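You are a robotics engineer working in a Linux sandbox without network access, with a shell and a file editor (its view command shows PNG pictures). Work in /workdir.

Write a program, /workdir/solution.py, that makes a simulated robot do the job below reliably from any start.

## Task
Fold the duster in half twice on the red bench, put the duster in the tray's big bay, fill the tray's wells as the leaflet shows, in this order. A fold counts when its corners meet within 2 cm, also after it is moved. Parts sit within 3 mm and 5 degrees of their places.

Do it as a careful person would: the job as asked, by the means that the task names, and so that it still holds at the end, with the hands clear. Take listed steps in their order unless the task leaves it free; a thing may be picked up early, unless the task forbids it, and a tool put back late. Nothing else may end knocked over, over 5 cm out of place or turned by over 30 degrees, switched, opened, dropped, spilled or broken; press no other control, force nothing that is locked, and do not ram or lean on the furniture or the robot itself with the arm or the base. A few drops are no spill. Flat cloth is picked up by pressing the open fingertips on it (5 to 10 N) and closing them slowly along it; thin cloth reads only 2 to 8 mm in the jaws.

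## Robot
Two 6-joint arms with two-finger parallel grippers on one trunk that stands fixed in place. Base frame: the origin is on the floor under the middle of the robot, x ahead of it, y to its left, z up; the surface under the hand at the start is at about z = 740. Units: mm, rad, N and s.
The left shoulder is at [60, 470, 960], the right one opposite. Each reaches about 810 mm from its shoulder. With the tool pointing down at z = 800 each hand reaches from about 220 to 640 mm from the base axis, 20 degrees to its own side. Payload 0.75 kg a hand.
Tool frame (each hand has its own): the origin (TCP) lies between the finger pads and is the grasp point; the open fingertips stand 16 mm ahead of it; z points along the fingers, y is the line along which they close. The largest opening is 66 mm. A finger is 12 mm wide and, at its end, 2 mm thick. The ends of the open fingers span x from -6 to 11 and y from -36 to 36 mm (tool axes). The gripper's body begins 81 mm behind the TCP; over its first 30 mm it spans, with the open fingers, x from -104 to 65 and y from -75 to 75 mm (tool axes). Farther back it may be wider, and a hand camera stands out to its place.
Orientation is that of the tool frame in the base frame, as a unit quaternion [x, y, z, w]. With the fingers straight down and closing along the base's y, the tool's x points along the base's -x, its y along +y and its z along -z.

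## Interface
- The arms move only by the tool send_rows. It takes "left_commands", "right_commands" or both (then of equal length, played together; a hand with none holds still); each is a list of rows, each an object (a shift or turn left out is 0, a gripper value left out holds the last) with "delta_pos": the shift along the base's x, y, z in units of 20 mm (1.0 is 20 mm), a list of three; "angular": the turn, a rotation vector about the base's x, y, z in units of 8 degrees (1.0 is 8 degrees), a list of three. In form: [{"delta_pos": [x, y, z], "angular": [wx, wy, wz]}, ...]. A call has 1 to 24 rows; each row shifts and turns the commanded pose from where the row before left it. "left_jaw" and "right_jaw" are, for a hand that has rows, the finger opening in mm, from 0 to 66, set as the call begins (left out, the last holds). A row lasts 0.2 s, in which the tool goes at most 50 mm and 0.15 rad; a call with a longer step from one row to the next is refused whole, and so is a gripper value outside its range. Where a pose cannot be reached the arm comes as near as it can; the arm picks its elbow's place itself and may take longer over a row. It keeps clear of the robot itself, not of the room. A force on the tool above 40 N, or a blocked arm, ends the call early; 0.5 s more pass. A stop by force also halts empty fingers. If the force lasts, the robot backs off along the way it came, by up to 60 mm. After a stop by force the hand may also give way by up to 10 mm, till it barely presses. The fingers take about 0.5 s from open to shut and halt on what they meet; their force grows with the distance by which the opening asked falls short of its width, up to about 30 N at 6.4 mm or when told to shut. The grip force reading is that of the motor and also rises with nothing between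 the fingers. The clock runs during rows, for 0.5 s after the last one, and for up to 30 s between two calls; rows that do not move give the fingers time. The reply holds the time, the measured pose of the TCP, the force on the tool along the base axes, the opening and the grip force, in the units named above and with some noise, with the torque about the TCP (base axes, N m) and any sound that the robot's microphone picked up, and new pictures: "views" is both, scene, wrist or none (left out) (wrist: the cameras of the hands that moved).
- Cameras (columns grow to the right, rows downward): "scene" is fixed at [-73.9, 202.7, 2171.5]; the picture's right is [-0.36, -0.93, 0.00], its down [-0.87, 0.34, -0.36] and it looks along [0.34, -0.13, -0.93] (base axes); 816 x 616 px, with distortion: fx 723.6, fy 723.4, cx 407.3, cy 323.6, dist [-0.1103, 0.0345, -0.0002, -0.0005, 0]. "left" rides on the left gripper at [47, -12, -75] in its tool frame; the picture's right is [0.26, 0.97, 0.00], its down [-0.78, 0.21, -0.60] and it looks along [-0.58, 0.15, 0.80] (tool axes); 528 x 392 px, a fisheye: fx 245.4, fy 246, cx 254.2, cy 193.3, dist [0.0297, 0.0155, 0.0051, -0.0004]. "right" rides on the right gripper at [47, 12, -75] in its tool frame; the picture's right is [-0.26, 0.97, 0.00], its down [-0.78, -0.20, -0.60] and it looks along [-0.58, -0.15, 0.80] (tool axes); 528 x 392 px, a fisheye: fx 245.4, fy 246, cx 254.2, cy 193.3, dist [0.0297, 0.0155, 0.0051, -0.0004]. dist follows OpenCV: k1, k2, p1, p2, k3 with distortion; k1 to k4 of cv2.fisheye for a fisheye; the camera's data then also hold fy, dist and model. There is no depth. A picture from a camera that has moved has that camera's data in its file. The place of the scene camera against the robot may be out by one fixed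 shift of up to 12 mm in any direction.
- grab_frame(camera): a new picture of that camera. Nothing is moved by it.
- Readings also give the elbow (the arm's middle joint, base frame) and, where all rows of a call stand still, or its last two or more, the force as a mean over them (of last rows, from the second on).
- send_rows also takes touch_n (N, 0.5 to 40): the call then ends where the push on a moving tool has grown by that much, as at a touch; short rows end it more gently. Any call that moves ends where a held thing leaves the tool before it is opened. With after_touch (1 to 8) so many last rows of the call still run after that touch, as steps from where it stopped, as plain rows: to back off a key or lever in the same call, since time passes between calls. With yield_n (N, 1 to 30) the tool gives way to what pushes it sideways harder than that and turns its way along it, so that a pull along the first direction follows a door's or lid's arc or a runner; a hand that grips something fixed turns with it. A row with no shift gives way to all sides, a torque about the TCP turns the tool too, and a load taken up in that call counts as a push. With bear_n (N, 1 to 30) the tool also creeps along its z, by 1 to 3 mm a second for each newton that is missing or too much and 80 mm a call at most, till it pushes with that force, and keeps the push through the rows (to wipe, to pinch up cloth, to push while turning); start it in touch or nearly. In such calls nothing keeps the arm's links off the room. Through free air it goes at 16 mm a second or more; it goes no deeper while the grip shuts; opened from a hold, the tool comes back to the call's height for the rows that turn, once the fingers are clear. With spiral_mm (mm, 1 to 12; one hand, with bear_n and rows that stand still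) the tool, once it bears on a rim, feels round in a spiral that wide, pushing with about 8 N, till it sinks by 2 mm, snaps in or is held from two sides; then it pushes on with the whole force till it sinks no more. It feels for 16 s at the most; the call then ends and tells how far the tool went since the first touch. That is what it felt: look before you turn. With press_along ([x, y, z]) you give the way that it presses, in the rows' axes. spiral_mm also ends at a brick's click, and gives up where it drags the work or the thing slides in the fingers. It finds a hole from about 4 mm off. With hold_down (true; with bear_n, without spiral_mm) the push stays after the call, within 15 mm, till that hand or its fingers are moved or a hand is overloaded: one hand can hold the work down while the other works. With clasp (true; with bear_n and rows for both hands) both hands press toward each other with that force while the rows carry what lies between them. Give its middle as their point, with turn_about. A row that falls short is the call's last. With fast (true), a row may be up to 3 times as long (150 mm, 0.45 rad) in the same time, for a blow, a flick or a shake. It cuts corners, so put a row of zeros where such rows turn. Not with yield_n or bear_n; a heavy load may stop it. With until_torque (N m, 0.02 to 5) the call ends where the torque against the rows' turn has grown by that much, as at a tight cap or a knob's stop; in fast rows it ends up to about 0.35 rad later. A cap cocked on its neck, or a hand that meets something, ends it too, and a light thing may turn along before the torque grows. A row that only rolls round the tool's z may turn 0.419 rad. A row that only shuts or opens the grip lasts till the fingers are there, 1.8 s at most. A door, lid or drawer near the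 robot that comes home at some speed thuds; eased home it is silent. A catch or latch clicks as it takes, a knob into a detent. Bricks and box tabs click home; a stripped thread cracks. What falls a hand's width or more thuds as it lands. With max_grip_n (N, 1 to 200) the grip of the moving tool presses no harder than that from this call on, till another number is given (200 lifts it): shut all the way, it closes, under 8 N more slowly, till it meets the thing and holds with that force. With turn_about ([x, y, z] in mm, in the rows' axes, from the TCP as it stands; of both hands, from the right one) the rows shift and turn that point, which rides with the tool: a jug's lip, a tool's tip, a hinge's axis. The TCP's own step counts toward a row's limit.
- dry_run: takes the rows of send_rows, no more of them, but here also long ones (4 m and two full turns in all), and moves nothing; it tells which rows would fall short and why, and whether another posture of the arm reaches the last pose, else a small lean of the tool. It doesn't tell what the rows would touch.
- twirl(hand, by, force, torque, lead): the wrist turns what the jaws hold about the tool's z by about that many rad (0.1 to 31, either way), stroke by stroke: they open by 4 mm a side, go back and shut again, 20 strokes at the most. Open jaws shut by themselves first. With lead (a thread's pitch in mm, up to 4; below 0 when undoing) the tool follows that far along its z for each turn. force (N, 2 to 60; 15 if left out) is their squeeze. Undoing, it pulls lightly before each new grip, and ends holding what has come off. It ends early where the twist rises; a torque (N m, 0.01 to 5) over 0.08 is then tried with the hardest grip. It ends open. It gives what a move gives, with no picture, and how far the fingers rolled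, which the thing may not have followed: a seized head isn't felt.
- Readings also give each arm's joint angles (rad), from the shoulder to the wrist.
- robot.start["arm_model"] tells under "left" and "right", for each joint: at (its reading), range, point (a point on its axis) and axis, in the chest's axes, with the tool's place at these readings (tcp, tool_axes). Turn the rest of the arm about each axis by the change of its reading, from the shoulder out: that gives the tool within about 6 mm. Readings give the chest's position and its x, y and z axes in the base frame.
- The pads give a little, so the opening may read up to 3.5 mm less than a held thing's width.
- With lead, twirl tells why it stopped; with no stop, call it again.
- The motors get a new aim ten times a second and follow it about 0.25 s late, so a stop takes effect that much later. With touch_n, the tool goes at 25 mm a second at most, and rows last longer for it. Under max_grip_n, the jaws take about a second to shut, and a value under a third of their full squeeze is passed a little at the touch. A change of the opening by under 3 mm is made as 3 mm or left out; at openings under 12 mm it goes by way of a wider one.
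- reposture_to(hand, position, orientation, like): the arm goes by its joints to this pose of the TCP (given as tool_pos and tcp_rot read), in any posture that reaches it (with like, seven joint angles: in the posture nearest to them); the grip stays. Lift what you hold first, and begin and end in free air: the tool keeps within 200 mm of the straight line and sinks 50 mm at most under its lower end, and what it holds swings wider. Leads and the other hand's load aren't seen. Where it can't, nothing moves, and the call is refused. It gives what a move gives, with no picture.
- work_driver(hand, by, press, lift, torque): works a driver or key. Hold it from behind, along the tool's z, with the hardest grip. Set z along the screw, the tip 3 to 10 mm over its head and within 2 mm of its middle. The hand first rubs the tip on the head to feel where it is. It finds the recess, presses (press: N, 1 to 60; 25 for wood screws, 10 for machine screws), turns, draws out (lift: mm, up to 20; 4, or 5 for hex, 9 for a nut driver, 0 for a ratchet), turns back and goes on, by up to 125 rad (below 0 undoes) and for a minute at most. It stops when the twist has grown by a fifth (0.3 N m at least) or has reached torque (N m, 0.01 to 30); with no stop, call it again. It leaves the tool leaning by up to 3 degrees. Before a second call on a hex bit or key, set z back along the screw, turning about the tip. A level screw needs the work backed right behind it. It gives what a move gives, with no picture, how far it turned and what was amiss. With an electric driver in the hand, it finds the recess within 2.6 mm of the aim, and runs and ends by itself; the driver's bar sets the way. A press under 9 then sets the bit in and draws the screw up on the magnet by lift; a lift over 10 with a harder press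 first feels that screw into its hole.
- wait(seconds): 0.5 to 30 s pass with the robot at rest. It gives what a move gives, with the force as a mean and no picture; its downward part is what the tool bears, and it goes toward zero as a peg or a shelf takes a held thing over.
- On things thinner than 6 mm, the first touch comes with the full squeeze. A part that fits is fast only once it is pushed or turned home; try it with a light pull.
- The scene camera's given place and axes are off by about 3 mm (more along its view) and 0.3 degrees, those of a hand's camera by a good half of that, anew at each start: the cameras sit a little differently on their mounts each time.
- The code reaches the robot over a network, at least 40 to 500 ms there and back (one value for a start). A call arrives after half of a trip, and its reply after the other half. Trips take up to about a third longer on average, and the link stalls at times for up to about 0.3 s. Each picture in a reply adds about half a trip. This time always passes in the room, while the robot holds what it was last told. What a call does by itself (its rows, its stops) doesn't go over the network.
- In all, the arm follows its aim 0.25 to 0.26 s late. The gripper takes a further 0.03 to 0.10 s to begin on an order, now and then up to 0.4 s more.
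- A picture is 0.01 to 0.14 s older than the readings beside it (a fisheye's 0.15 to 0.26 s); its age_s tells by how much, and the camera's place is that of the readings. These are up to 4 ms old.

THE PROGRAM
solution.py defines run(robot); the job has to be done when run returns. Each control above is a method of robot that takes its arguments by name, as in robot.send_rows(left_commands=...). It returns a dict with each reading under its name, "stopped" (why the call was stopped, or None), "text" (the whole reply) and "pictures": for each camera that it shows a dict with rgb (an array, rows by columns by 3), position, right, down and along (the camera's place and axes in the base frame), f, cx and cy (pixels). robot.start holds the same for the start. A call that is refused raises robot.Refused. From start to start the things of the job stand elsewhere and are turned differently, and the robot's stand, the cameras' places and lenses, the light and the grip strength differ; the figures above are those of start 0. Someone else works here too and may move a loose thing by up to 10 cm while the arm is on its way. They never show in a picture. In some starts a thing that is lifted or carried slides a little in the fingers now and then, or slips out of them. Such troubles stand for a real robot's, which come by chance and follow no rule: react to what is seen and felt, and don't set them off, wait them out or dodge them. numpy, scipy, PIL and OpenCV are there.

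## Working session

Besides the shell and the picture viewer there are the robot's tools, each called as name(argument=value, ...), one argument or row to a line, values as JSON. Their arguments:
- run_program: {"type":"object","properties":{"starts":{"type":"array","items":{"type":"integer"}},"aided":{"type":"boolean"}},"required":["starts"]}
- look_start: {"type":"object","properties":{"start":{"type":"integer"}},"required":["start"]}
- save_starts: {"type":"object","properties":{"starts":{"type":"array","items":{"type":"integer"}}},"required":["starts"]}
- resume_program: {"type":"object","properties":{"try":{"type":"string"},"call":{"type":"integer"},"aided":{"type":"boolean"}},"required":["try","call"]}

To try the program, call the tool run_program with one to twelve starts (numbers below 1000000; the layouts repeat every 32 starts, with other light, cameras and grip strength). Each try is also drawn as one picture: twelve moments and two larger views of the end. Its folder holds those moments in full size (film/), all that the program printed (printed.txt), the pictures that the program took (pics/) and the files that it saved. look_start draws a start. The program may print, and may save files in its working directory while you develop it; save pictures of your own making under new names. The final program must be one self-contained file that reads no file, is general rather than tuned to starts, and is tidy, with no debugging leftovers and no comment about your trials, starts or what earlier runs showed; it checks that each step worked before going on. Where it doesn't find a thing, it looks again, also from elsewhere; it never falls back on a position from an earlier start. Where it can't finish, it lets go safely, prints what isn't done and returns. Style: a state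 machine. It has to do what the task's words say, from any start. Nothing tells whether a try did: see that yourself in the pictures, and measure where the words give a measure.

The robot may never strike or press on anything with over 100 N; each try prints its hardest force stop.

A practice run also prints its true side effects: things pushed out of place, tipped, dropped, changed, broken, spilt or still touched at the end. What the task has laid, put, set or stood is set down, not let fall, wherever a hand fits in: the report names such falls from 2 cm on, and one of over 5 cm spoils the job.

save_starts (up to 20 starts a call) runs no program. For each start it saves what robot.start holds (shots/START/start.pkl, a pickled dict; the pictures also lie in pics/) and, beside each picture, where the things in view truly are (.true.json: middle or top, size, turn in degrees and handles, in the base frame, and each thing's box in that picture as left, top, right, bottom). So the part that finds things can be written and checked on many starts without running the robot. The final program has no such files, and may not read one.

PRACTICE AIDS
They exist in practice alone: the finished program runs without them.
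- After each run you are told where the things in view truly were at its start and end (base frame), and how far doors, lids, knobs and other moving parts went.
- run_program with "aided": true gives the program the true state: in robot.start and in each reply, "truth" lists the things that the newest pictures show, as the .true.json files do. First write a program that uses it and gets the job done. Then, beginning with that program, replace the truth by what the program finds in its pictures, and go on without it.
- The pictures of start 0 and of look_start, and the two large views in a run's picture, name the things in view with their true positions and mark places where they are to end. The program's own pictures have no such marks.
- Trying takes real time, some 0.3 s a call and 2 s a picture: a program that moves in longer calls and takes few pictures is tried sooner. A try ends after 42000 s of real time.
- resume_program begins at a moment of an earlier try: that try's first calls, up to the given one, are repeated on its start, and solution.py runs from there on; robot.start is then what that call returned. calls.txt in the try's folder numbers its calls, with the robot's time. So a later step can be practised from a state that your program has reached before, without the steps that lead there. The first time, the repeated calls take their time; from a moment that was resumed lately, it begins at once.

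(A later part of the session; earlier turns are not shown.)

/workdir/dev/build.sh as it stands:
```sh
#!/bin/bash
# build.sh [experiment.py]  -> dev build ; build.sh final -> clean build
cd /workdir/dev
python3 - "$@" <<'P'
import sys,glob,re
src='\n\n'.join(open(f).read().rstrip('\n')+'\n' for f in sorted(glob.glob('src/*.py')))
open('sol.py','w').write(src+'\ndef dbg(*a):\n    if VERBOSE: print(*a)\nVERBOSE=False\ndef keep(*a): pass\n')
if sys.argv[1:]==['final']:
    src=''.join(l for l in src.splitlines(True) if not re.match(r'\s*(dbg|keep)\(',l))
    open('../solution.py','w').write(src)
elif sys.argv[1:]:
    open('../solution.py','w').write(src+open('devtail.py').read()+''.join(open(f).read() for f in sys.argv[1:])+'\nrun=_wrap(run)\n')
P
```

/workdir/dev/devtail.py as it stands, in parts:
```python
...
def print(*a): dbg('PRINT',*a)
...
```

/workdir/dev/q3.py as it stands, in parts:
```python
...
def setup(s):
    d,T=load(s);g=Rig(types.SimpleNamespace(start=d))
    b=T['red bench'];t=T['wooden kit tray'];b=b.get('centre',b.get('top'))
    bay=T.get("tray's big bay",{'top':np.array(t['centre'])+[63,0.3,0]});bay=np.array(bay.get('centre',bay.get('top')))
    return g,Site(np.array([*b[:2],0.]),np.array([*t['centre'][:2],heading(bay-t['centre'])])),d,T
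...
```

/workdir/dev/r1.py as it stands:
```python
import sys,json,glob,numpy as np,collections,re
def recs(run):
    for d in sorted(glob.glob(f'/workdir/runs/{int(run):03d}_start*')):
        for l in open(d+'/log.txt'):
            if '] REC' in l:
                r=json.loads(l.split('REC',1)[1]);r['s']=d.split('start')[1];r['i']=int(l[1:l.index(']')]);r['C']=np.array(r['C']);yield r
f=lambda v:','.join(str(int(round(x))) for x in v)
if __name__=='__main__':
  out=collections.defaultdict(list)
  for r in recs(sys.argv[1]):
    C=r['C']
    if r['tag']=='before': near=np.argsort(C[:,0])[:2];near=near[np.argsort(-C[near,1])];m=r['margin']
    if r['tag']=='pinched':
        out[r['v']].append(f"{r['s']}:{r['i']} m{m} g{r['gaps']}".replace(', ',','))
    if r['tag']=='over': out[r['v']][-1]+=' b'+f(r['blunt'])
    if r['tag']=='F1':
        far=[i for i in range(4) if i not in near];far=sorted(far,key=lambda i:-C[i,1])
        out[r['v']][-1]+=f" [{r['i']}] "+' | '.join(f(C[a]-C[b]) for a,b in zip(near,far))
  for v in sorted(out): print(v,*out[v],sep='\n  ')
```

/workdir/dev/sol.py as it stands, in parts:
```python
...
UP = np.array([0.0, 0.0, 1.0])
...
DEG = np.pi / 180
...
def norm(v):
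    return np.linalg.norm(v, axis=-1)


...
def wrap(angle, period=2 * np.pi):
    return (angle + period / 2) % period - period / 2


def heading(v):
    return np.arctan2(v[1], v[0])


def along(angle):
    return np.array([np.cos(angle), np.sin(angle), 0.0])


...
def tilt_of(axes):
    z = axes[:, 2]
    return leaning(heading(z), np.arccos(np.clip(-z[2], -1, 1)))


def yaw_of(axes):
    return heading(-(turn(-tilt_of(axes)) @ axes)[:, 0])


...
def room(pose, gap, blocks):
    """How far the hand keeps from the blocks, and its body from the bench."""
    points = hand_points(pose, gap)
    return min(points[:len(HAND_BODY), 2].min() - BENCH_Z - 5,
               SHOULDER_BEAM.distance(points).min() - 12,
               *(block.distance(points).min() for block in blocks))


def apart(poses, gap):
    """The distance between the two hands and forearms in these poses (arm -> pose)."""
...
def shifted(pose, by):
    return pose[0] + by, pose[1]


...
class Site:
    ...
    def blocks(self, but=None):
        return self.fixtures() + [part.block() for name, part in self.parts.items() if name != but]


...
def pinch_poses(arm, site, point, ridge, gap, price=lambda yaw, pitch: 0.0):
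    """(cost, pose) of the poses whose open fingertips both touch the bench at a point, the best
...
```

```bash
cd /workdir/dev && cat src/27_room.py src/20_arm.py; cat q3.py | head -30
```

```text
# ---------------------------------------------------------------- room for the hands

@dataclass
class Block:
    """An upright obstacle: its place (x, y, yaw), its diameter or two sides, its top, and the
    middle and size of a hollow in it."""
    place: tuple
    size: tuple
    top: float
    hollow: tuple = None

    def distance(self, points):
        points = to_local(self.place, points)
        beyond = np.maximum(outside_by(points, 0, 0, *self.size), points[..., 2] - self.top)
        return np.maximum(beyond, -outside_by(points, *self.hollow)) if self.hollow else beyond


SHOULDER_BEAM = Block((60, 0, 0), (244, 1200), 865)
TRAVEL_Z = BENCH_Z + 160


def lattice(*spans, step):
    return box_corners(*(np.linspace(a, b, 2 + int((b - a) / step)) for a, b in spans))


# The hand behind the fingers in tool axes: rail, camera, bracket and wrist.
HAND_BOXES = np.array([((-35, 35), (-76, 76), (-110, -68)), ((35, 66), (-30, 30), (-110, -70)),
                       ((-133, -35), (-28, 28), (-145, -85)), ((-38, 38), (-38, 38), (-235, -110))])
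FOREARM_RADIUS = 45.0
HAND_BODY = np.concatenate([lattice(*box, step=28) for box in HAND_BOXES])
FINGER_BODY = np.concatenate([(piece[:, None] + piece[None])[np.triu_indices(len(piece))] / 2
                              for piece in FINGER])


def hand_points(pose, gap):
    finger = FINGER_BODY + [0, gap / 2, 0]
    return pose[0] + np.r_[HAND_BODY, finger, finger * [1, -1, 1]] @ pose[1].T


def room(pose, gap, blocks):
    """How far the hand keeps from the blocks, and its body from the bench."""
    points = hand_points(pose, gap)
    return min(points[:len(HAND_BODY), 2].min() - BENCH_Z - 5,
               SHOULDER_BEAM.distance(points).min() - 12,
               *(block.distance(points).min() for block in blocks))


def apart(poses, gap):
    """The distance between the two hands and forearms in these poses (arm -> pose)."""
    def forearm(arm):
        return arm.chain(arm.solve(*poses[arm]))[:2]

    distances = []
    for arm, other in itertools.permutations(poses):
        points = hand_points(poses[other], gap)
        own = (points - poses[arm][0]) @ poses[arm][1]
        beyond = np.maximum(HAND_BOXES[..., 0] - own[:, None], own[:, None] - HAND_BOXES[..., 1])
        distances += [(norm(np.maximum(beyond, 0)) + np.minimum(beyond.max(-1), 0)).min(),
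                      segment_distance(points, *forearm(arm)).min() - FOREARM_RADIUS,
                      segment_distance(np.linspace(*forearm(other), 12), *forearm(arm)).min()
                      - 2 * FOREARM_RADIUS]
    return min(distances)


def pitched(p, yaw, pitch, tip=0.0):
    """The pose with level jaws, leaning along yaw, whose point tip mm ahead of the TCP is at p."""
    axes = attitude(yaw, leaning(yaw, pitch))
    return np.asarray(p, float) - axes[:, 2] * tip, axes


def shifted(pose, by):
    return pose[0] + by, pose[1]


def both_shifted(poses, by):
    return {arm: shifted(pose, by) for arm, pose in poses.items()}


def best_pose(arm, p, cost, gap, blocks, tip=0.0, margin=8.0, yaws=np.arange(-180, 180, 7.5) * DEG,
              also=lambda pose: True):
    """The pose with level jaws at p of the least cost(yaw, pitch) that has reach and room."""
    choices = itertools.product(yaws, np.arange(-50, 51, 5) * DEG)
    for price, yaw, pitch in sorted((cost(*choice), *choice) for choice in choices):
        if price == np.inf:
            break
        pose = pitched(p, yaw, pitch, tip)
        if (arm.stretch(*pose) < 595 and room(pose, gap, blocks) > margin and arm.reaches(*pose)
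                and also(pose)):
            return pose
    return None


def pair_poses(tips, yaws, before, blocks):
    """Poses of both hands with their fingertips at tips: as near to upright, to their yaws and
    to the poses before as reach and room allow."""
    arms = list(tips)
    yaws = {arm: arm.bearing(tips[arm]) + np.clip(wrap(yaws[arm] - arm.bearing(tips[arm])), -2.6, 2.6)
            for arm in arms}
    weights = np.tile([1.3, 1.3, 1.2], 2)
    last = np.concatenate([tilt_of(before[arm][1]) for arm in arms])
    away = np.concatenate([leaning(heading(along(arm.bearing(tips[arm])) + unit(tips[other] - tips[arm])), 0.7)
                           for arm, other in itertools.permutations(arms)])

    def poses(values):
        axes = {arm: attitude(yaws[arm] + swing, (x, y, 0))
                for arm, (x, y, swing) in zip(arms, values.reshape(2, 3))}
        return {arm: (tips[arm] - axes[arm][:, 2] * TIP, axes[arm]) for arm in arms}

    def shortfalls(values):
        pair = poses(values)
        return np.maximum([26 - apart(pair, 22)] + [
            short for arm, pose in pair.items() for short in (
                11 - room(pose, 22, blocks), 12 - 150 * arm.slack(*pose), arm.stretch(*pose) - 588)], 0)

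    for first in (last, away):
        values = least_squares(lambda v: np.r_[weights * v, 0.5 * (v - last), 0.4 * shortfalls(v)],
                               first + 0.01, diff_step=1e-4, xtol=3e-3, ftol=1e-3, max_nfev=30).x
        if shortfalls(values).max() < 7:
            return poses(values)
    raise Trouble("the hands have no room to hold the duster there")


def aloft(arm, pose, z=TRAVEL_Z):
    """The pose raised to at least this height, drawn in toward the shoulder if it has to be."""
    p = at_height(pose[0], max(pose[0][2], z))
    for back in range(0, 90, 10):
        if arm.slack(p - along(arm.bearing(p)) * back, pose[1]) > -0.02:
            return p - along(arm.bearing(p)) * back, pose[1]
    return p, pose[1]


def travel(rig, poses, jaws=None, speed=220.0, **options):
    """Take hands to their poses (arm -> pose) over the top of what stands on the bench."""
    return rig.move({arm: [aloft(arm, arm.aim), aloft(arm, pose), pose]
                     for arm, pose in poses.items()}, speed, jaws, rest=2, **options)
# ---------------------------------------------------------------- arms

UPPER_ARM = np.array([60.0, 0.0, 300.0])
FOREARM = 300.0
HAND_LENGTH = 199.7
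JOINT_FRICTION = np.array([2.2, 14.0, 6.5, 1.0, 3.0, 3.0]) * 1e-3   # as lag behind the aim
JOINT_SOFTNESS = np.array([0, 3.27, 0.87, 3.33, 5.73, 0]) * 1e-6      # per N mm
HAND_WEIGHT, ELBOW_WEIGHT = 15.0, 3.67


class Arm:
    """Kinematics of one arm, its readings, and the error between read and true poses.

    The error holds six joint offsets, a shift and turn of the shoulder, and a shift and
    turn of the camera on its mount (mm and degrees).
    """

    def __init__(self, name, start):
        model = start["arm_model"][name]
        self.name = name
        self.side = 1 if name == "left" else -1
        self.shoulder = np.round(start["chest position"]) + model["point"][1]
        self.signs = np.array([-self.side, 1, 1, -self.side, 1, -self.side])
        self.low, self.high = np.delete(model["range"], 2, axis=0).T
        self.error = np.zeros(18)
        self.lag = np.zeros(6)
        self.held = None
        self.read(start)
        self.resync()
        view = View(start["pictures"][name])
        p, axes = self.read_pose
        self.mount = (view.position - p) @ axes, axes.T @ view.axes

    def read(self, reply):
        self.read_pose = (np.array(reply[self.name + "_tool_pos"], float),
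                          Rotation.from_quat(reply[self.name + "_tcp_rot"]).as_matrix())
        self.joints = np.delete(reply[self.name + "_joint angles"], 2) * self.signs
        self.gap = reply[self.name + "_finger_gap"]
        self.force = np.array(reply.get(self.name + "_mean force", reply[self.name + "_ft_force"]))
        self.p, self.axes = self.true_pose(*self.read_pose, self.joints)

    def resync(self):
        """Take the pose that the arm has come to rest in as the one it aims at."""
        self.p, self.axes = self.true_pose(*self.read_pose, self.joints)
        self.aim = self.p, self.axes
        self.aim_joints = self.solve(*self.read_pose)
        self.command = self.offset(*self.read_pose, self.aim_joints,
                                   self.sag(self.aim_joints) + self.lag)

    def chain(self, q):
        """Elbow, wrist, TCP and the axes of the forearm's end and of the tool."""
        axes = rot_z(q[0]) @ rot_y(q[1])
        elbow = self.shoulder + axes @ UPPER_ARM
        fore = axes @ rot_y(q[2]) @ rot_z(q[3])
        wrist = elbow + fore[:, 2] * FOREARM
        tool = fore @ rot_y(q[4]) @ rot_z(q[5])
        return elbow, wrist, wrist + tool[:, 2] * HAND_LENGTH, fore, tool

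    def solve(self, p, axes):
        """Joint angles for a read pose; the elbow is straight where it is too far."""
        wrist = p - axes[:, 2] * HAND_LENGTH - self.shoulder
        upper, crook = norm(UPPER_ARM), np.arctan2(UPPER_ARM[0], UPPER_ARM[2])
        cosine = (wrist @ wrist - upper ** 2 - FOREARM ** 2) / (2 * upper * FOREARM)
        bend = np.arccos(np.clip(cosine, -1, 1))
        lift = (np.arctan2(norm(wrist[:2]), wrist[2])
                - np.arctan2(FOREARM * np.sin(bend), upper + FOREARM * np.cos(bend)))
        rest = (rot_z(heading(wrist)) @ rot_y(lift + bend)).T @ axes
        return np.array([heading(wrist), lift - crook, bend + crook, heading(rest[:, 2]),
                         np.arccos(np.clip(rest[2, 2], -1, 1)), np.arctan2(rest[2, 1], -rest[2, 0])])

    def slack(self, p, axes):
        """The least angle by which a true pose keeps the joints off their ends, and the
        elbow and the wrist from standing straight."""
        q = self.as_read(p, axes)[2]
        return min(*(q - self.low - 0.05), *(self.high - q - 0.05), (q[2] - 0.42) / 2,
                   q[4] - 0.2, 1.45 - abs(q[3]))

    def stretch(self, p, axes):
        return norm(p - axes[:, 2] * HAND_LENGTH - self.shoulder)

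    def reaches(self, p, axes):
        return self.slack(p, axes) > 0.02

    def offset(self, p, axes, q, change):
        before, after = self.chain(q), self.chain(q + change)
        return p + after[2] - before[2], after[4] @ before[4].T @ axes

    def give(self, q, lever):
        """How far the joints yield to one newton that pushes the hand up, lever mm from the wrist."""
        elbow, wrist, _, fore, tool = self.chain(q)
        out, hand = along(q[0]), tool[:, 2] * lever
        moment = np.cross(hand, -UP) @ fore
        return -JOINT_SOFTNESS * [0, out @ (wrist + hand - self.shoulder), out @ (wrist + hand - elbow),
                                  moment[2], moment[1], 0]

    def sag(self, q):
        """How far the joints' aims must lead for the arm to hang at q."""
        lead = self.give(q, 100) * HAND_WEIGHT
        lead[1] -= JOINT_SOFTNESS[1] * ELBOW_WEIGHT * along(q[0]) @ (self.chain(q)[0] - self.shoulder)
        return lead

    def true_pose(self, p, axes, q, error=None):
        error = self.error if error is None else error
        p, axes = self.offset(p, axes, q, error[:6] * DEG)
        base = turn(error[9:12] * DEG)
        return self.shoulder + error[6:9] + base @ (p - self.shoulder), base @ axes

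    def as_read(self, p, axes):
        """The readings (place, axes, joints) at which the tool truly has this pose."""
        read_p, read_axes = p, axes
        for _ in range(3):
            got_p, got_axes = self.true_pose(read_p, read_axes, self.solve(read_p, read_axes))
            read_p, read_axes = read_p + p - got_p, read_axes @ got_axes.T @ axes
        read_axes = turn(turn_of(read_axes))
        return read_p, read_axes, self.solve(read_p, read_axes)

    def locate(self, view, error=None):
        """The view of this hand's camera from where it truly was."""
        error = self.error if error is None else error
        p, axes = self.true_pose(*view.reading, error)
        view = view.placed(p + axes @ (self.mount[0] + error[12:15]),
                           axes @ turn(error[15:] * DEG) @ self.mount[1])
        view.tool = p, axes
        return view

    def view(self, picture):
        view = View(picture)
        axes = view.axes @ self.mount[1].T
        view.reading = view.position - axes @ self.mount[0], axes, self.joints
        view.clear = finger_free(view.placed(*self.mount), self.gap)
        return self.locate(view)

    def bearing(self, p):
        return heading(p - self.shoulder)

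    def eased(self, p, yaw, tilt=(0.0, 0.0, 0.0), most=60 * DEG, tip=0.0):
        """The pose with the point tip mm ahead of the TCP at p, leaning outward as little as
        it must beyond the given tilt; None where it is out of reach."""
        for lean in np.arange(0, most + 1e-6, 2.5 * DEG):
            axes = attitude(yaw, tilt + leaning(self.bearing(p), lean))
            if self.reaches(p - axes[:, 2] * tip, axes):
                return p - axes[:, 2] * tip, axes
        return None

    def gazing(self, p, target, below=22 * DEG):
        """A pose at p whose camera has the target this far off the fingers' direction."""
        sight = np.asarray(target, float) - p
        slope = np.arctan2(norm(sight[:2]) + 47, 75 - sight[2])
        poses = (self.eased(np.array(p, float), heading(sight),
                            leaning(heading(sight), (slope - below) * share))
                 for share in (1, 0.8, 0.6, 0.4, 0))
        return next(filter(None, poses), None)

    @property
    def rest(self):
        return np.array([270.0, self.side * 490.0, 1010.0]), attitude(0)

    def spell(self, p, axes):
        """A pose as seven numbers that can be blended without passing the wrist's end."""
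        bearing = self.bearing(p)
        return np.r_[p, bearing + wrap(yaw_of(axes) - bearing), tilt_of(axes)]

    def way(self, start, end, count):
        """Poses from start to end: straight, or by the joints where that would flip the wrist."""
        marks = np.linspace(self.spell(*start), self.spell(*end), count + 1)[1:]
        poses = [(mark[:3], attitude(mark[3], mark[4:])) for mark in marks]
        least = min(self.slack(*start), self.slack(*end), 0) - 0.06
        if all(self.slack(*pose) > least for pose in poses[::2]):
            return poses
        dbg("by joints", self.name, start[0], end[0])
        joints = np.linspace(self.as_read(*start)[2], self.as_read(*end)[2], count + 1)[1:]
        return [self.true_pose(*self.chain(q)[2::2], q) for q in joints]

    def row_to(self, p, axes):
        """The row that brings the tool to a true pose, allowing for sag and friction."""
        read_p, read_axes, q = self.as_read(p, axes)
        self.lag = np.clip(self.lag + 12 * (q - self.aim_joints), -JOINT_FRICTION, JOINT_FRICTION)
        command = self.offset(read_p, read_axes, q, self.sag(q) + self.lag)
        row = np.r_[command[0] - self.command[0], turn_of(command[1] @ self.command[1].T)]
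        self.aim, self.aim_joints, self.command = (p, axes), q, command
        return row


class Rig:
    """Moves the arms between true poses and takes pictures."""

    def __init__(self, robot):
        self.robot = robot
        self.left, self.right = (Arm(name, robot.start) for name in HANDS)
        self.arms = self.left, self.right
        self.scene_error = np.zeros(6)
        self.halt = None

    def other(self, arm):
        return self.left if arm is self.right else self.right

    def take(self, reply):
        for arm in self.arms:
            arm.read(reply)
        short = [key for key in reply if "out of reach" in key]
        self.halt = reply["stopped"] or (short[0] if short else None)

    def send(self, rows, jaws=None, **options):
        """Play rows (arm -> array) in as many calls as it takes; False if they were cut short."""
        for arm, gap in (jaws or {}).items():
            options[arm.name + "_jaw"] = float(np.clip(gap, 0, OPEN))
        count = len(next(iter(rows.values())))
        for part in np.array_split(np.arange(count), -(-count // 24)):
            for arm, table in rows.items():
                options[arm.name + "_commands"] = [
                    {"delta_pos": (row[:3] / 20).tolist(), "angular": (row[3:] / (8 * DEG)).tolist()}
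                    for row in np.asarray(table, float)[part]]
            self.take(self.robot.send_rows(**options))
            if self.halt:
                for arm in rows:
                    arm.resync()
                return False
        return True

    def move(self, routes, speed=180.0, jaws=None, free=True, rest=1, **options):
        """Lead arms through their waypoints (arm -> list of true poses), keeping in step.

        After a free move the arm is taken to be where it was aimed, so that the next move
        makes up for what it missed. Without free, a miss stays on as a push.
        """
        rows = {arm: [] for arm in routes}
        for leg in zip(*routes.values()):
            spans = [arm.spell(*pose) - arm.spell(*arm.aim) for arm, pose in zip(routes, leg)]
            count = int(np.ceil(max(max(norm(s[:3]) / (0.2 * speed), norm(s[3:]) / 0.125, 0.5)
                                    for s in spans)))
            for poses in zip(*[arm.way(arm.aim, pose, count) for arm, pose in zip(routes, leg)]):
                row = {arm: arm.row_to(*pose) for arm, pose in zip(routes, poses)}
                pieces = 1 + int(max(max(norm(r[:3]) / 49, norm(r[3:]) / 0.148) for r in row.values()))
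                for arm in routes:
                    rows[arm] += [row[arm] / pieces] * pieces
        done = self.send({arm: table + [np.zeros(6)] * rest for arm, table in rows.items()},
                         jaws, **options)
        if free:
            for arm in routes:
                arm.resync()
        return done

    def settle(self, poses, within=1.5, tries=3):
        """Correct arms in free air (arm -> true pose) till they are there."""
        for _ in range(tries):
            off = {arm: [pose] for arm, pose in poses.items()
                   if norm(arm.p - pose[0]) > within
                   or norm(turn_of(pose[1] @ arm.axes.T)) > within * 0.7 * DEG}
            if not off:
                return
            self.move(off)

    def grip(self, jaws, rows=3, **options):
        return self.send({arm: np.zeros((rows, 6)) for arm in jaws}, jaws, **options)

    def look(self, arm):
        return arm.view(self.robot.grab_frame(camera=arm.name)["pictures"][arm.name])

    def scene_view(self, picture):
        view = View(picture).nudged(self.scene_error)
        view.clear = arm_free(view, {arm: arm.joints for arm in self.arms})
        return view

    def overview(self):
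        return self.scene_view(self.robot.grab_frame(camera="scene")["pictures"]["scene"])
import sol,types,sys
from sol import *
from lib import load
def setup(s):
    d,T=load(s);g=Rig(types.SimpleNamespace(start=d))
    b=T['red bench'];t=T['wooden kit tray'];b=b.get('centre',b.get('top'))
    bay=T.get("tray's big bay",{'top':np.array(t['centre'])+[63,0.3,0]});bay=np.array(bay.get('centre',bay.get('top')))
    return g,Site(np.array([*b[:2],0.]),np.array([*t['centre'][:2],heading(bay-t['centre'])])),d,T
if __name__=='__main__':
  for s in range(32):
    g,site,d,T=setup(s);v=View(d['pictures']['scene']);x,y=site.strip
    ys=np.arange(0,500,5);p=v.project(np.c_[np.full(100,x),ys,np.full(100,742)]);ok=(p[:,0]>2)&(p[:,1]<613)
    print(s,int(site.front),site.tray[:2].astype(int),round(site.tray[2]/DEG,1),int(site.lane),int(y),'vis',ys[ok].max(),end=' | ')
```

```bash
cd /workdir/dev && cat r2.py && python3 r2.py 053 | cut -c1-200 | head -90; cat ed.py
```

```text
from r1 import *
line='';stage=0
for r in recs(sys.argv[1]):
    C=r['C'];t=r['tag']
    if t=='before':
        print(line);near=np.argsort(C[:,0])[:2];near=near[np.argsort(-C[near,1])];stage=1;line=f"{r['s']}:{r['i']}"
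        far=sorted([i for i in range(4) if i not in near],key=lambda i:-C[i,1]);o=[far[0],near[0],near[1],far[1]]
    if t=='over': line+=' b'+f(r['blunt'])+(' ('+f(C[o[1]]-C[o[0]])+') g'+f(np.array(r['gaps'])*10) if stage==2 else '')
    if t=='laid': line+=(' '+f(C[o[1]]-C[o[0]])+'|'+f(C[o[2]]-C[o[3]]) if stage==1 else f" h{r['h']}")
    if t=='strip': stage=2;line+=f"  >>{r['i']}"
    if t in('down2','F2','near','W0','W1','N0','N1','N2') or t[0]=='X':
        D=np.linalg.norm(C[:,None]-C,axis=-1);line+=f"\n   {t} {r['i']} "+'|'.join(f(C[k]-C[o[0]]) for k in o[1:])+f' ={round(D.max())}'
print(line)

0:155 b1,2 13,7,2|15,13,4  >>185 b6 (12,5,2) g25,17
   down2 208 13,7,3|33,-40,25|16,-42,18 =58 h15
   F2 219 15,4,0|11,-11,18|9,-34,33 =51
   W0 222 15,4,0|11,-11,18|9,-34,33 =51
   N1 240 4,8,-3|-4,7,11|-1,-20,28 =42
   W1 243 4,8,-3|-4,7,11|-1,-20,28 =42
   N0 260 3,7,0|-15,6,5|-5,-24,13 =35
   near 282 7,3,0|-5,1,7|-1,-36,14 =42
1:116 b0,0 7,-2,3|-5,7,0  >>146 b8 (7,0,4) g101,19
   down2 168 7,1,3|4,-34,29|137,-127,11 =187 h15
   F2 179 6,2,-1|1,-5,8|134,-112,3 =175
   W0 182 6,2,-1|1,-5,8|134,-112,3 =175
   N1 199 3,4,4|2,-10,19|130,-110,6 =171
   W1 206 3,5,1|-2,-2,7|135,-109,3 =174
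   N0 226 2,5,0|-2,-4,5|134,-106,0 =172
   near 248 4,0,1|22,-13,7|28,-35,14 =47
10:186 b3,0 3,1,10|8,5,1  >>217 b9 (4,1,10) g94,85
   down2 238 4,2,10|7,-35,22|131,-144,14 =195 h9
   F2 249 2,5,4|-1,-15,14|107,-154,16 =191
   W0 252 2,5,4|-1,-15,14|107,-154,16 =191
   N0 270 6,4,0|-9,-12,5|96,-152,15 =181
   W1 277 3,5,0|-7,-14,8|110,-151,14 =190
   N1 295 3,5,13|-8,-13,14|108,-143,12 =181
   near 319 4,0,5|-2,-26,15|-8,-44,19 =49
12:196
12:238 b3,1 3,1,11|-4,11,2  >>268 b5 (3,1,11) g23,34
   down2 289 4,3,14|1,-27,33|4,-36,8 =43 h9
   F2 300 5,6,7|-2,-5,13|-2,-27,22 =37
   W0 307 4,7,4|-2,-2,12|2,-15,13 =24
   N2 317 1,11,9|-10,5,20|-10,-7,20 =24
   W1 324 -5,19,1|-15,12,10|-12,2,13 =22
   N0 341 -9,20,1|-22,12,5|-20,6,13 =26
   near 365 5,4,4|-3,-8,9|-2,-19,15 =26
15:212 b1,3 3,13,12|-9,19,7  >>242
2:226 b2,2 9,13,16|-9,14,-9  >>257 b11 (8,13,14) g19,70
   down2 280 9,12,14|26,-17,14|45,-16,30 =56 h9
   F2 291 10,15,8|24,4,20|31,17,14 =38
   W0 294 10,15,8|24,4,20|31,17,14 =38
   N2 304 8,16,6|14,13,21|23,21,10 =33
   W1 307 8,16,6|14,13,21|23,21,10 =33
   N1 325 6,13,1|6,12,16|18,18,8 =27
   near 349 12,14,4|20,8,18|30,12,9 =34
22:100 b2,1 2,5,3|1,8,-3  >>130 b0 (1,5,3) g27,23
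   down2 153 0,5,0|22,-19,22|25,-27,10 =42 h9
   F2 164 0,6,0|17,10,6|19,5,18 =27
   W0 167 0,6,0|17,10,6|19,5,18 =27
   N2 176 0,4,0|11,12,7|12,7,20 =24
   W1 179 0,4,0|11,12,7|12,7,20 =24
   N0 198 -2,4,1|14,10,8|13,5,25 =29
   near 225 2,3,1|26,3,7|22,-5,19 =29
24:202 b1,0 -8,-5,9|0,3,1  >>232 b2 (-11,-7,5) g24,64
   down2 252 -13,-4,9|15,-42,30|3,-46,12 =54 h9
   F2 263 -14,-2,8|16,-8,2|-7,-63,4 =64
   W0 271 -15,1,2|-23,-8,6|-13,-91,1 =92
   N0 289 -15,-3,5|-21,-13,10|-16,-93,1 =94
   W1 297 -16,1,2|-26,-8,8|-16,-93,1 =94
   N1 314 -12,-6,9|-20,-14,18|-12,-94,1 =95
   near 341 -19,-1,6|-26,-7,12|-34,-40,20 =56
3:280 b2,-2 18,6,7|-10,10,-5  >>310 b12 (17,9,8) g19,19
   down2 331 19,10,7|11,-35,43|24,-37,28 =58 h15
   F2 342 16,13,0|-7,6,2|10,7,8 =24
   W0 345 16,13,0|-7,6,2|10,7,8 =24
   N0 363 13,16,0|-9,6,5|-4,5,9 =25
   W1 366 13,16,0|-9,6,5|-4,5,9 =25
   N2 376 10,17,0|-7,6,3|-7,5,7 =22
   near 399 24,15,1|9,10,5|13,5,6 =28
4:191
4:234 b3,4 2,9,8|-13,13,-10  >>264 b1 (1,11,9) g18,75
   down2 288 2,13,10|-1,-15,40|16,-17,23 =43 h15
   F2 299 1,14,4|-13,26,16|0,13,9 =33
   W0 307 0,15,1|-26,23,2|-20,17,3 =35
   N2 317 1,14,1|-15,16,-1|-16,14,12 =24
   W1 324 1,15,0|-17,18,-6|-19,12,4 =25
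   N0 343 1,14,2|-17,20,-12|-20,14,-4 =29
   near 368 13,7,3|5,20,0|5,5,6 =21
8:243 b0,1 6,2,-1|-8,10,0  >>273 b1 (6,3,-2) g24,17
   down2 296 7,2,-2|1,-30,34|11,-33,11 =49 h15
   F2 307 8,4,0|-10,-3,9|7,-4,25 =26
   W0 316 5,8,0|-12,-4,7|-4,3,14 =22
   N0 335 2,7,0|-10,-5,13|-8,2,16 =21
   W1 342 2,8,0|-13,-5,9|-10,-7,12 =23
   N1 361 -2,12,4|-16,-3,0|-14,-10,15 =27
   near 387 7,7,2|-8,0,1|-4,-11,16 =25
9:189 b1,-1 9,0,5|-4,6,0  >>219 b3 (9,1,5) g29,23
   down2 240 9,4,2|4,-25,15|14,-26,11 =32 h9
   F2 251 9,2,0|2,7,13|8,1,16 =18
   W0 259 6,3,0|-3,15,7|-3,0,12 =17
   N2 269 5,5,0|-2,10,11|-10,6,15 =21
   W1 277 5,5,0|-3,17,8|-7,2,13 =19
def sub(f,*pairs):
    s=open(f).read()
    for a,b in zip(pairs[::2],pairs[1::2]):
        assert a in s,(f,a);s=s.replace(a,b)
    open(f,'w').write(s)
def cut(f,a,b,new):
    s=open(f).read();i=s.index(a);j=s.index(b,i) if b else len(s)
    open(f,'w').write(s[:i]+new+s[j:])
```

```bash
cd /workdir/dev && cat > q7.py <<'E'
from q3 import *
import time
D=lambda P:P and ' '.join('%d/%d>%d'%(yaw_of(p[1])/DEG,norm(tilt_of(p[1]))/DEG,heading(p[1][:,2])/DEG) for p in P.values())
for st,dx,dy,rot in ((22,0,0,0),(22,-8,12,4),(0,-8,-12,-4),(4,0,0,0),(9,0,0,0)):
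  g,site,d,T=setup(st);L,R=g.arms;ahead=along(rot*DEG);way=np.cross(UP,ahead);K=np.array([site.hem+dx,site.strip_y-157+dy,742]);t=time.time()
  tail=K+way*150
  print(st,site.hem,tail,site.tray)
  for a in (27,115):
    end=tail+ahead*a;back=heading(-way)
    A=[(c,p) for c,p in pinch_poses(L,site,end-way*70,back,24) if room(shifted(p,way*95),24,site.blocks())>5 and abs(wrap(yaw_of(p[1])-back,np.pi))<.3]
    B=pinch_poses(R,site,end-way*140,back,14)
    r=sorted((ca+cb,i,j) for i,(ca,pa) in enumerate(A) for j,(cb,pb) in enumerate(B))
    n=0
    for k,(c,i,j) in enumerate(r[:1500]):
        P={L:A[i][1],R:B[j][1]}
        if apart(P,24)>10:
            print('   ',a,len(A),len(B),k,D(P),round(apart(P,24)));n+=1
            if n>2:break
E
./build.sh; python3 q7.py
```

```text
22 312.0 [312.   68.2 742. ] [ 468. -255.    0.]
    27 42 228 986 90/27>-90 -90/14>90 10
    27 42 228 1302 90/27>-90 -90/21>90 22
    115 30 216 314 90/27>-90 -90/14>90 10
    115 30 216 492 90/27>-90 -90/21>90 22
    115 30 216 494 -90/42>-90 -90/7>90 15
22 312.0 [293.54  79.83 742.  ] [ 468. -255.    0.]
    27 45 208 977 93/28>-86 -86/14>94 10
    27 45 208 1307 93/28>-86 -86/21>94 22
    115 35 203 588 93/28>-86 -86/14>94 10
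    115 35 203 792 93/28>-86 -86/21>94 22
    115 35 203 794 -86/41>-85 -86/7>94 15
0 312.0 [314.46  55.83 742.  ] [ 468. -305.    0.]
    27 41 226 804 85/27>-94 -94/14>86 10
    27 41 226 1094 85/27>-94 -94/21>86 22
    27 41 226 1384 -94/34>-94 -94/21>86 16
    115 26 235 190 85/27>-94 -94/14>86 10
    115 26 235 356 85/27>-94 -94/21>86 22
    115 26 235 358 -94/41>-94 -94/7>86 15
4 315.0 [315.  67. 742.] [ 518. -405.    0.]
    27 40 246 942 90/14>-90 -90/27>90 10
    27 40 246 956 90/27>-90 -90/14>90 10
    27 40 246 1300 90/21>-90 -90/27>90 22
    115 30 233 252 90/14>-90 -90/27>90 10
    115 30 233 260 90/27>-90 -90/14>90 10
    115 30 233 426 90/21>-90 -90/27>90 22
9 365.0 [365.  47. 742.] [ 568. -355.    0.]
    27 30 264 442 90/27>-90 -90/14>90 10
    27 30 264 684 90/27>-90 -90/21>90 22
    27 30 264 688 -90/42>-90 -90/7>90 15
    115 10 196 22 -90/42>-90 -90/7>90 15
    115 10 196 50 -90/42>-90 -90/14>90 23
    115 10 196 59 -90/42>-90 -78/7>102 12
```

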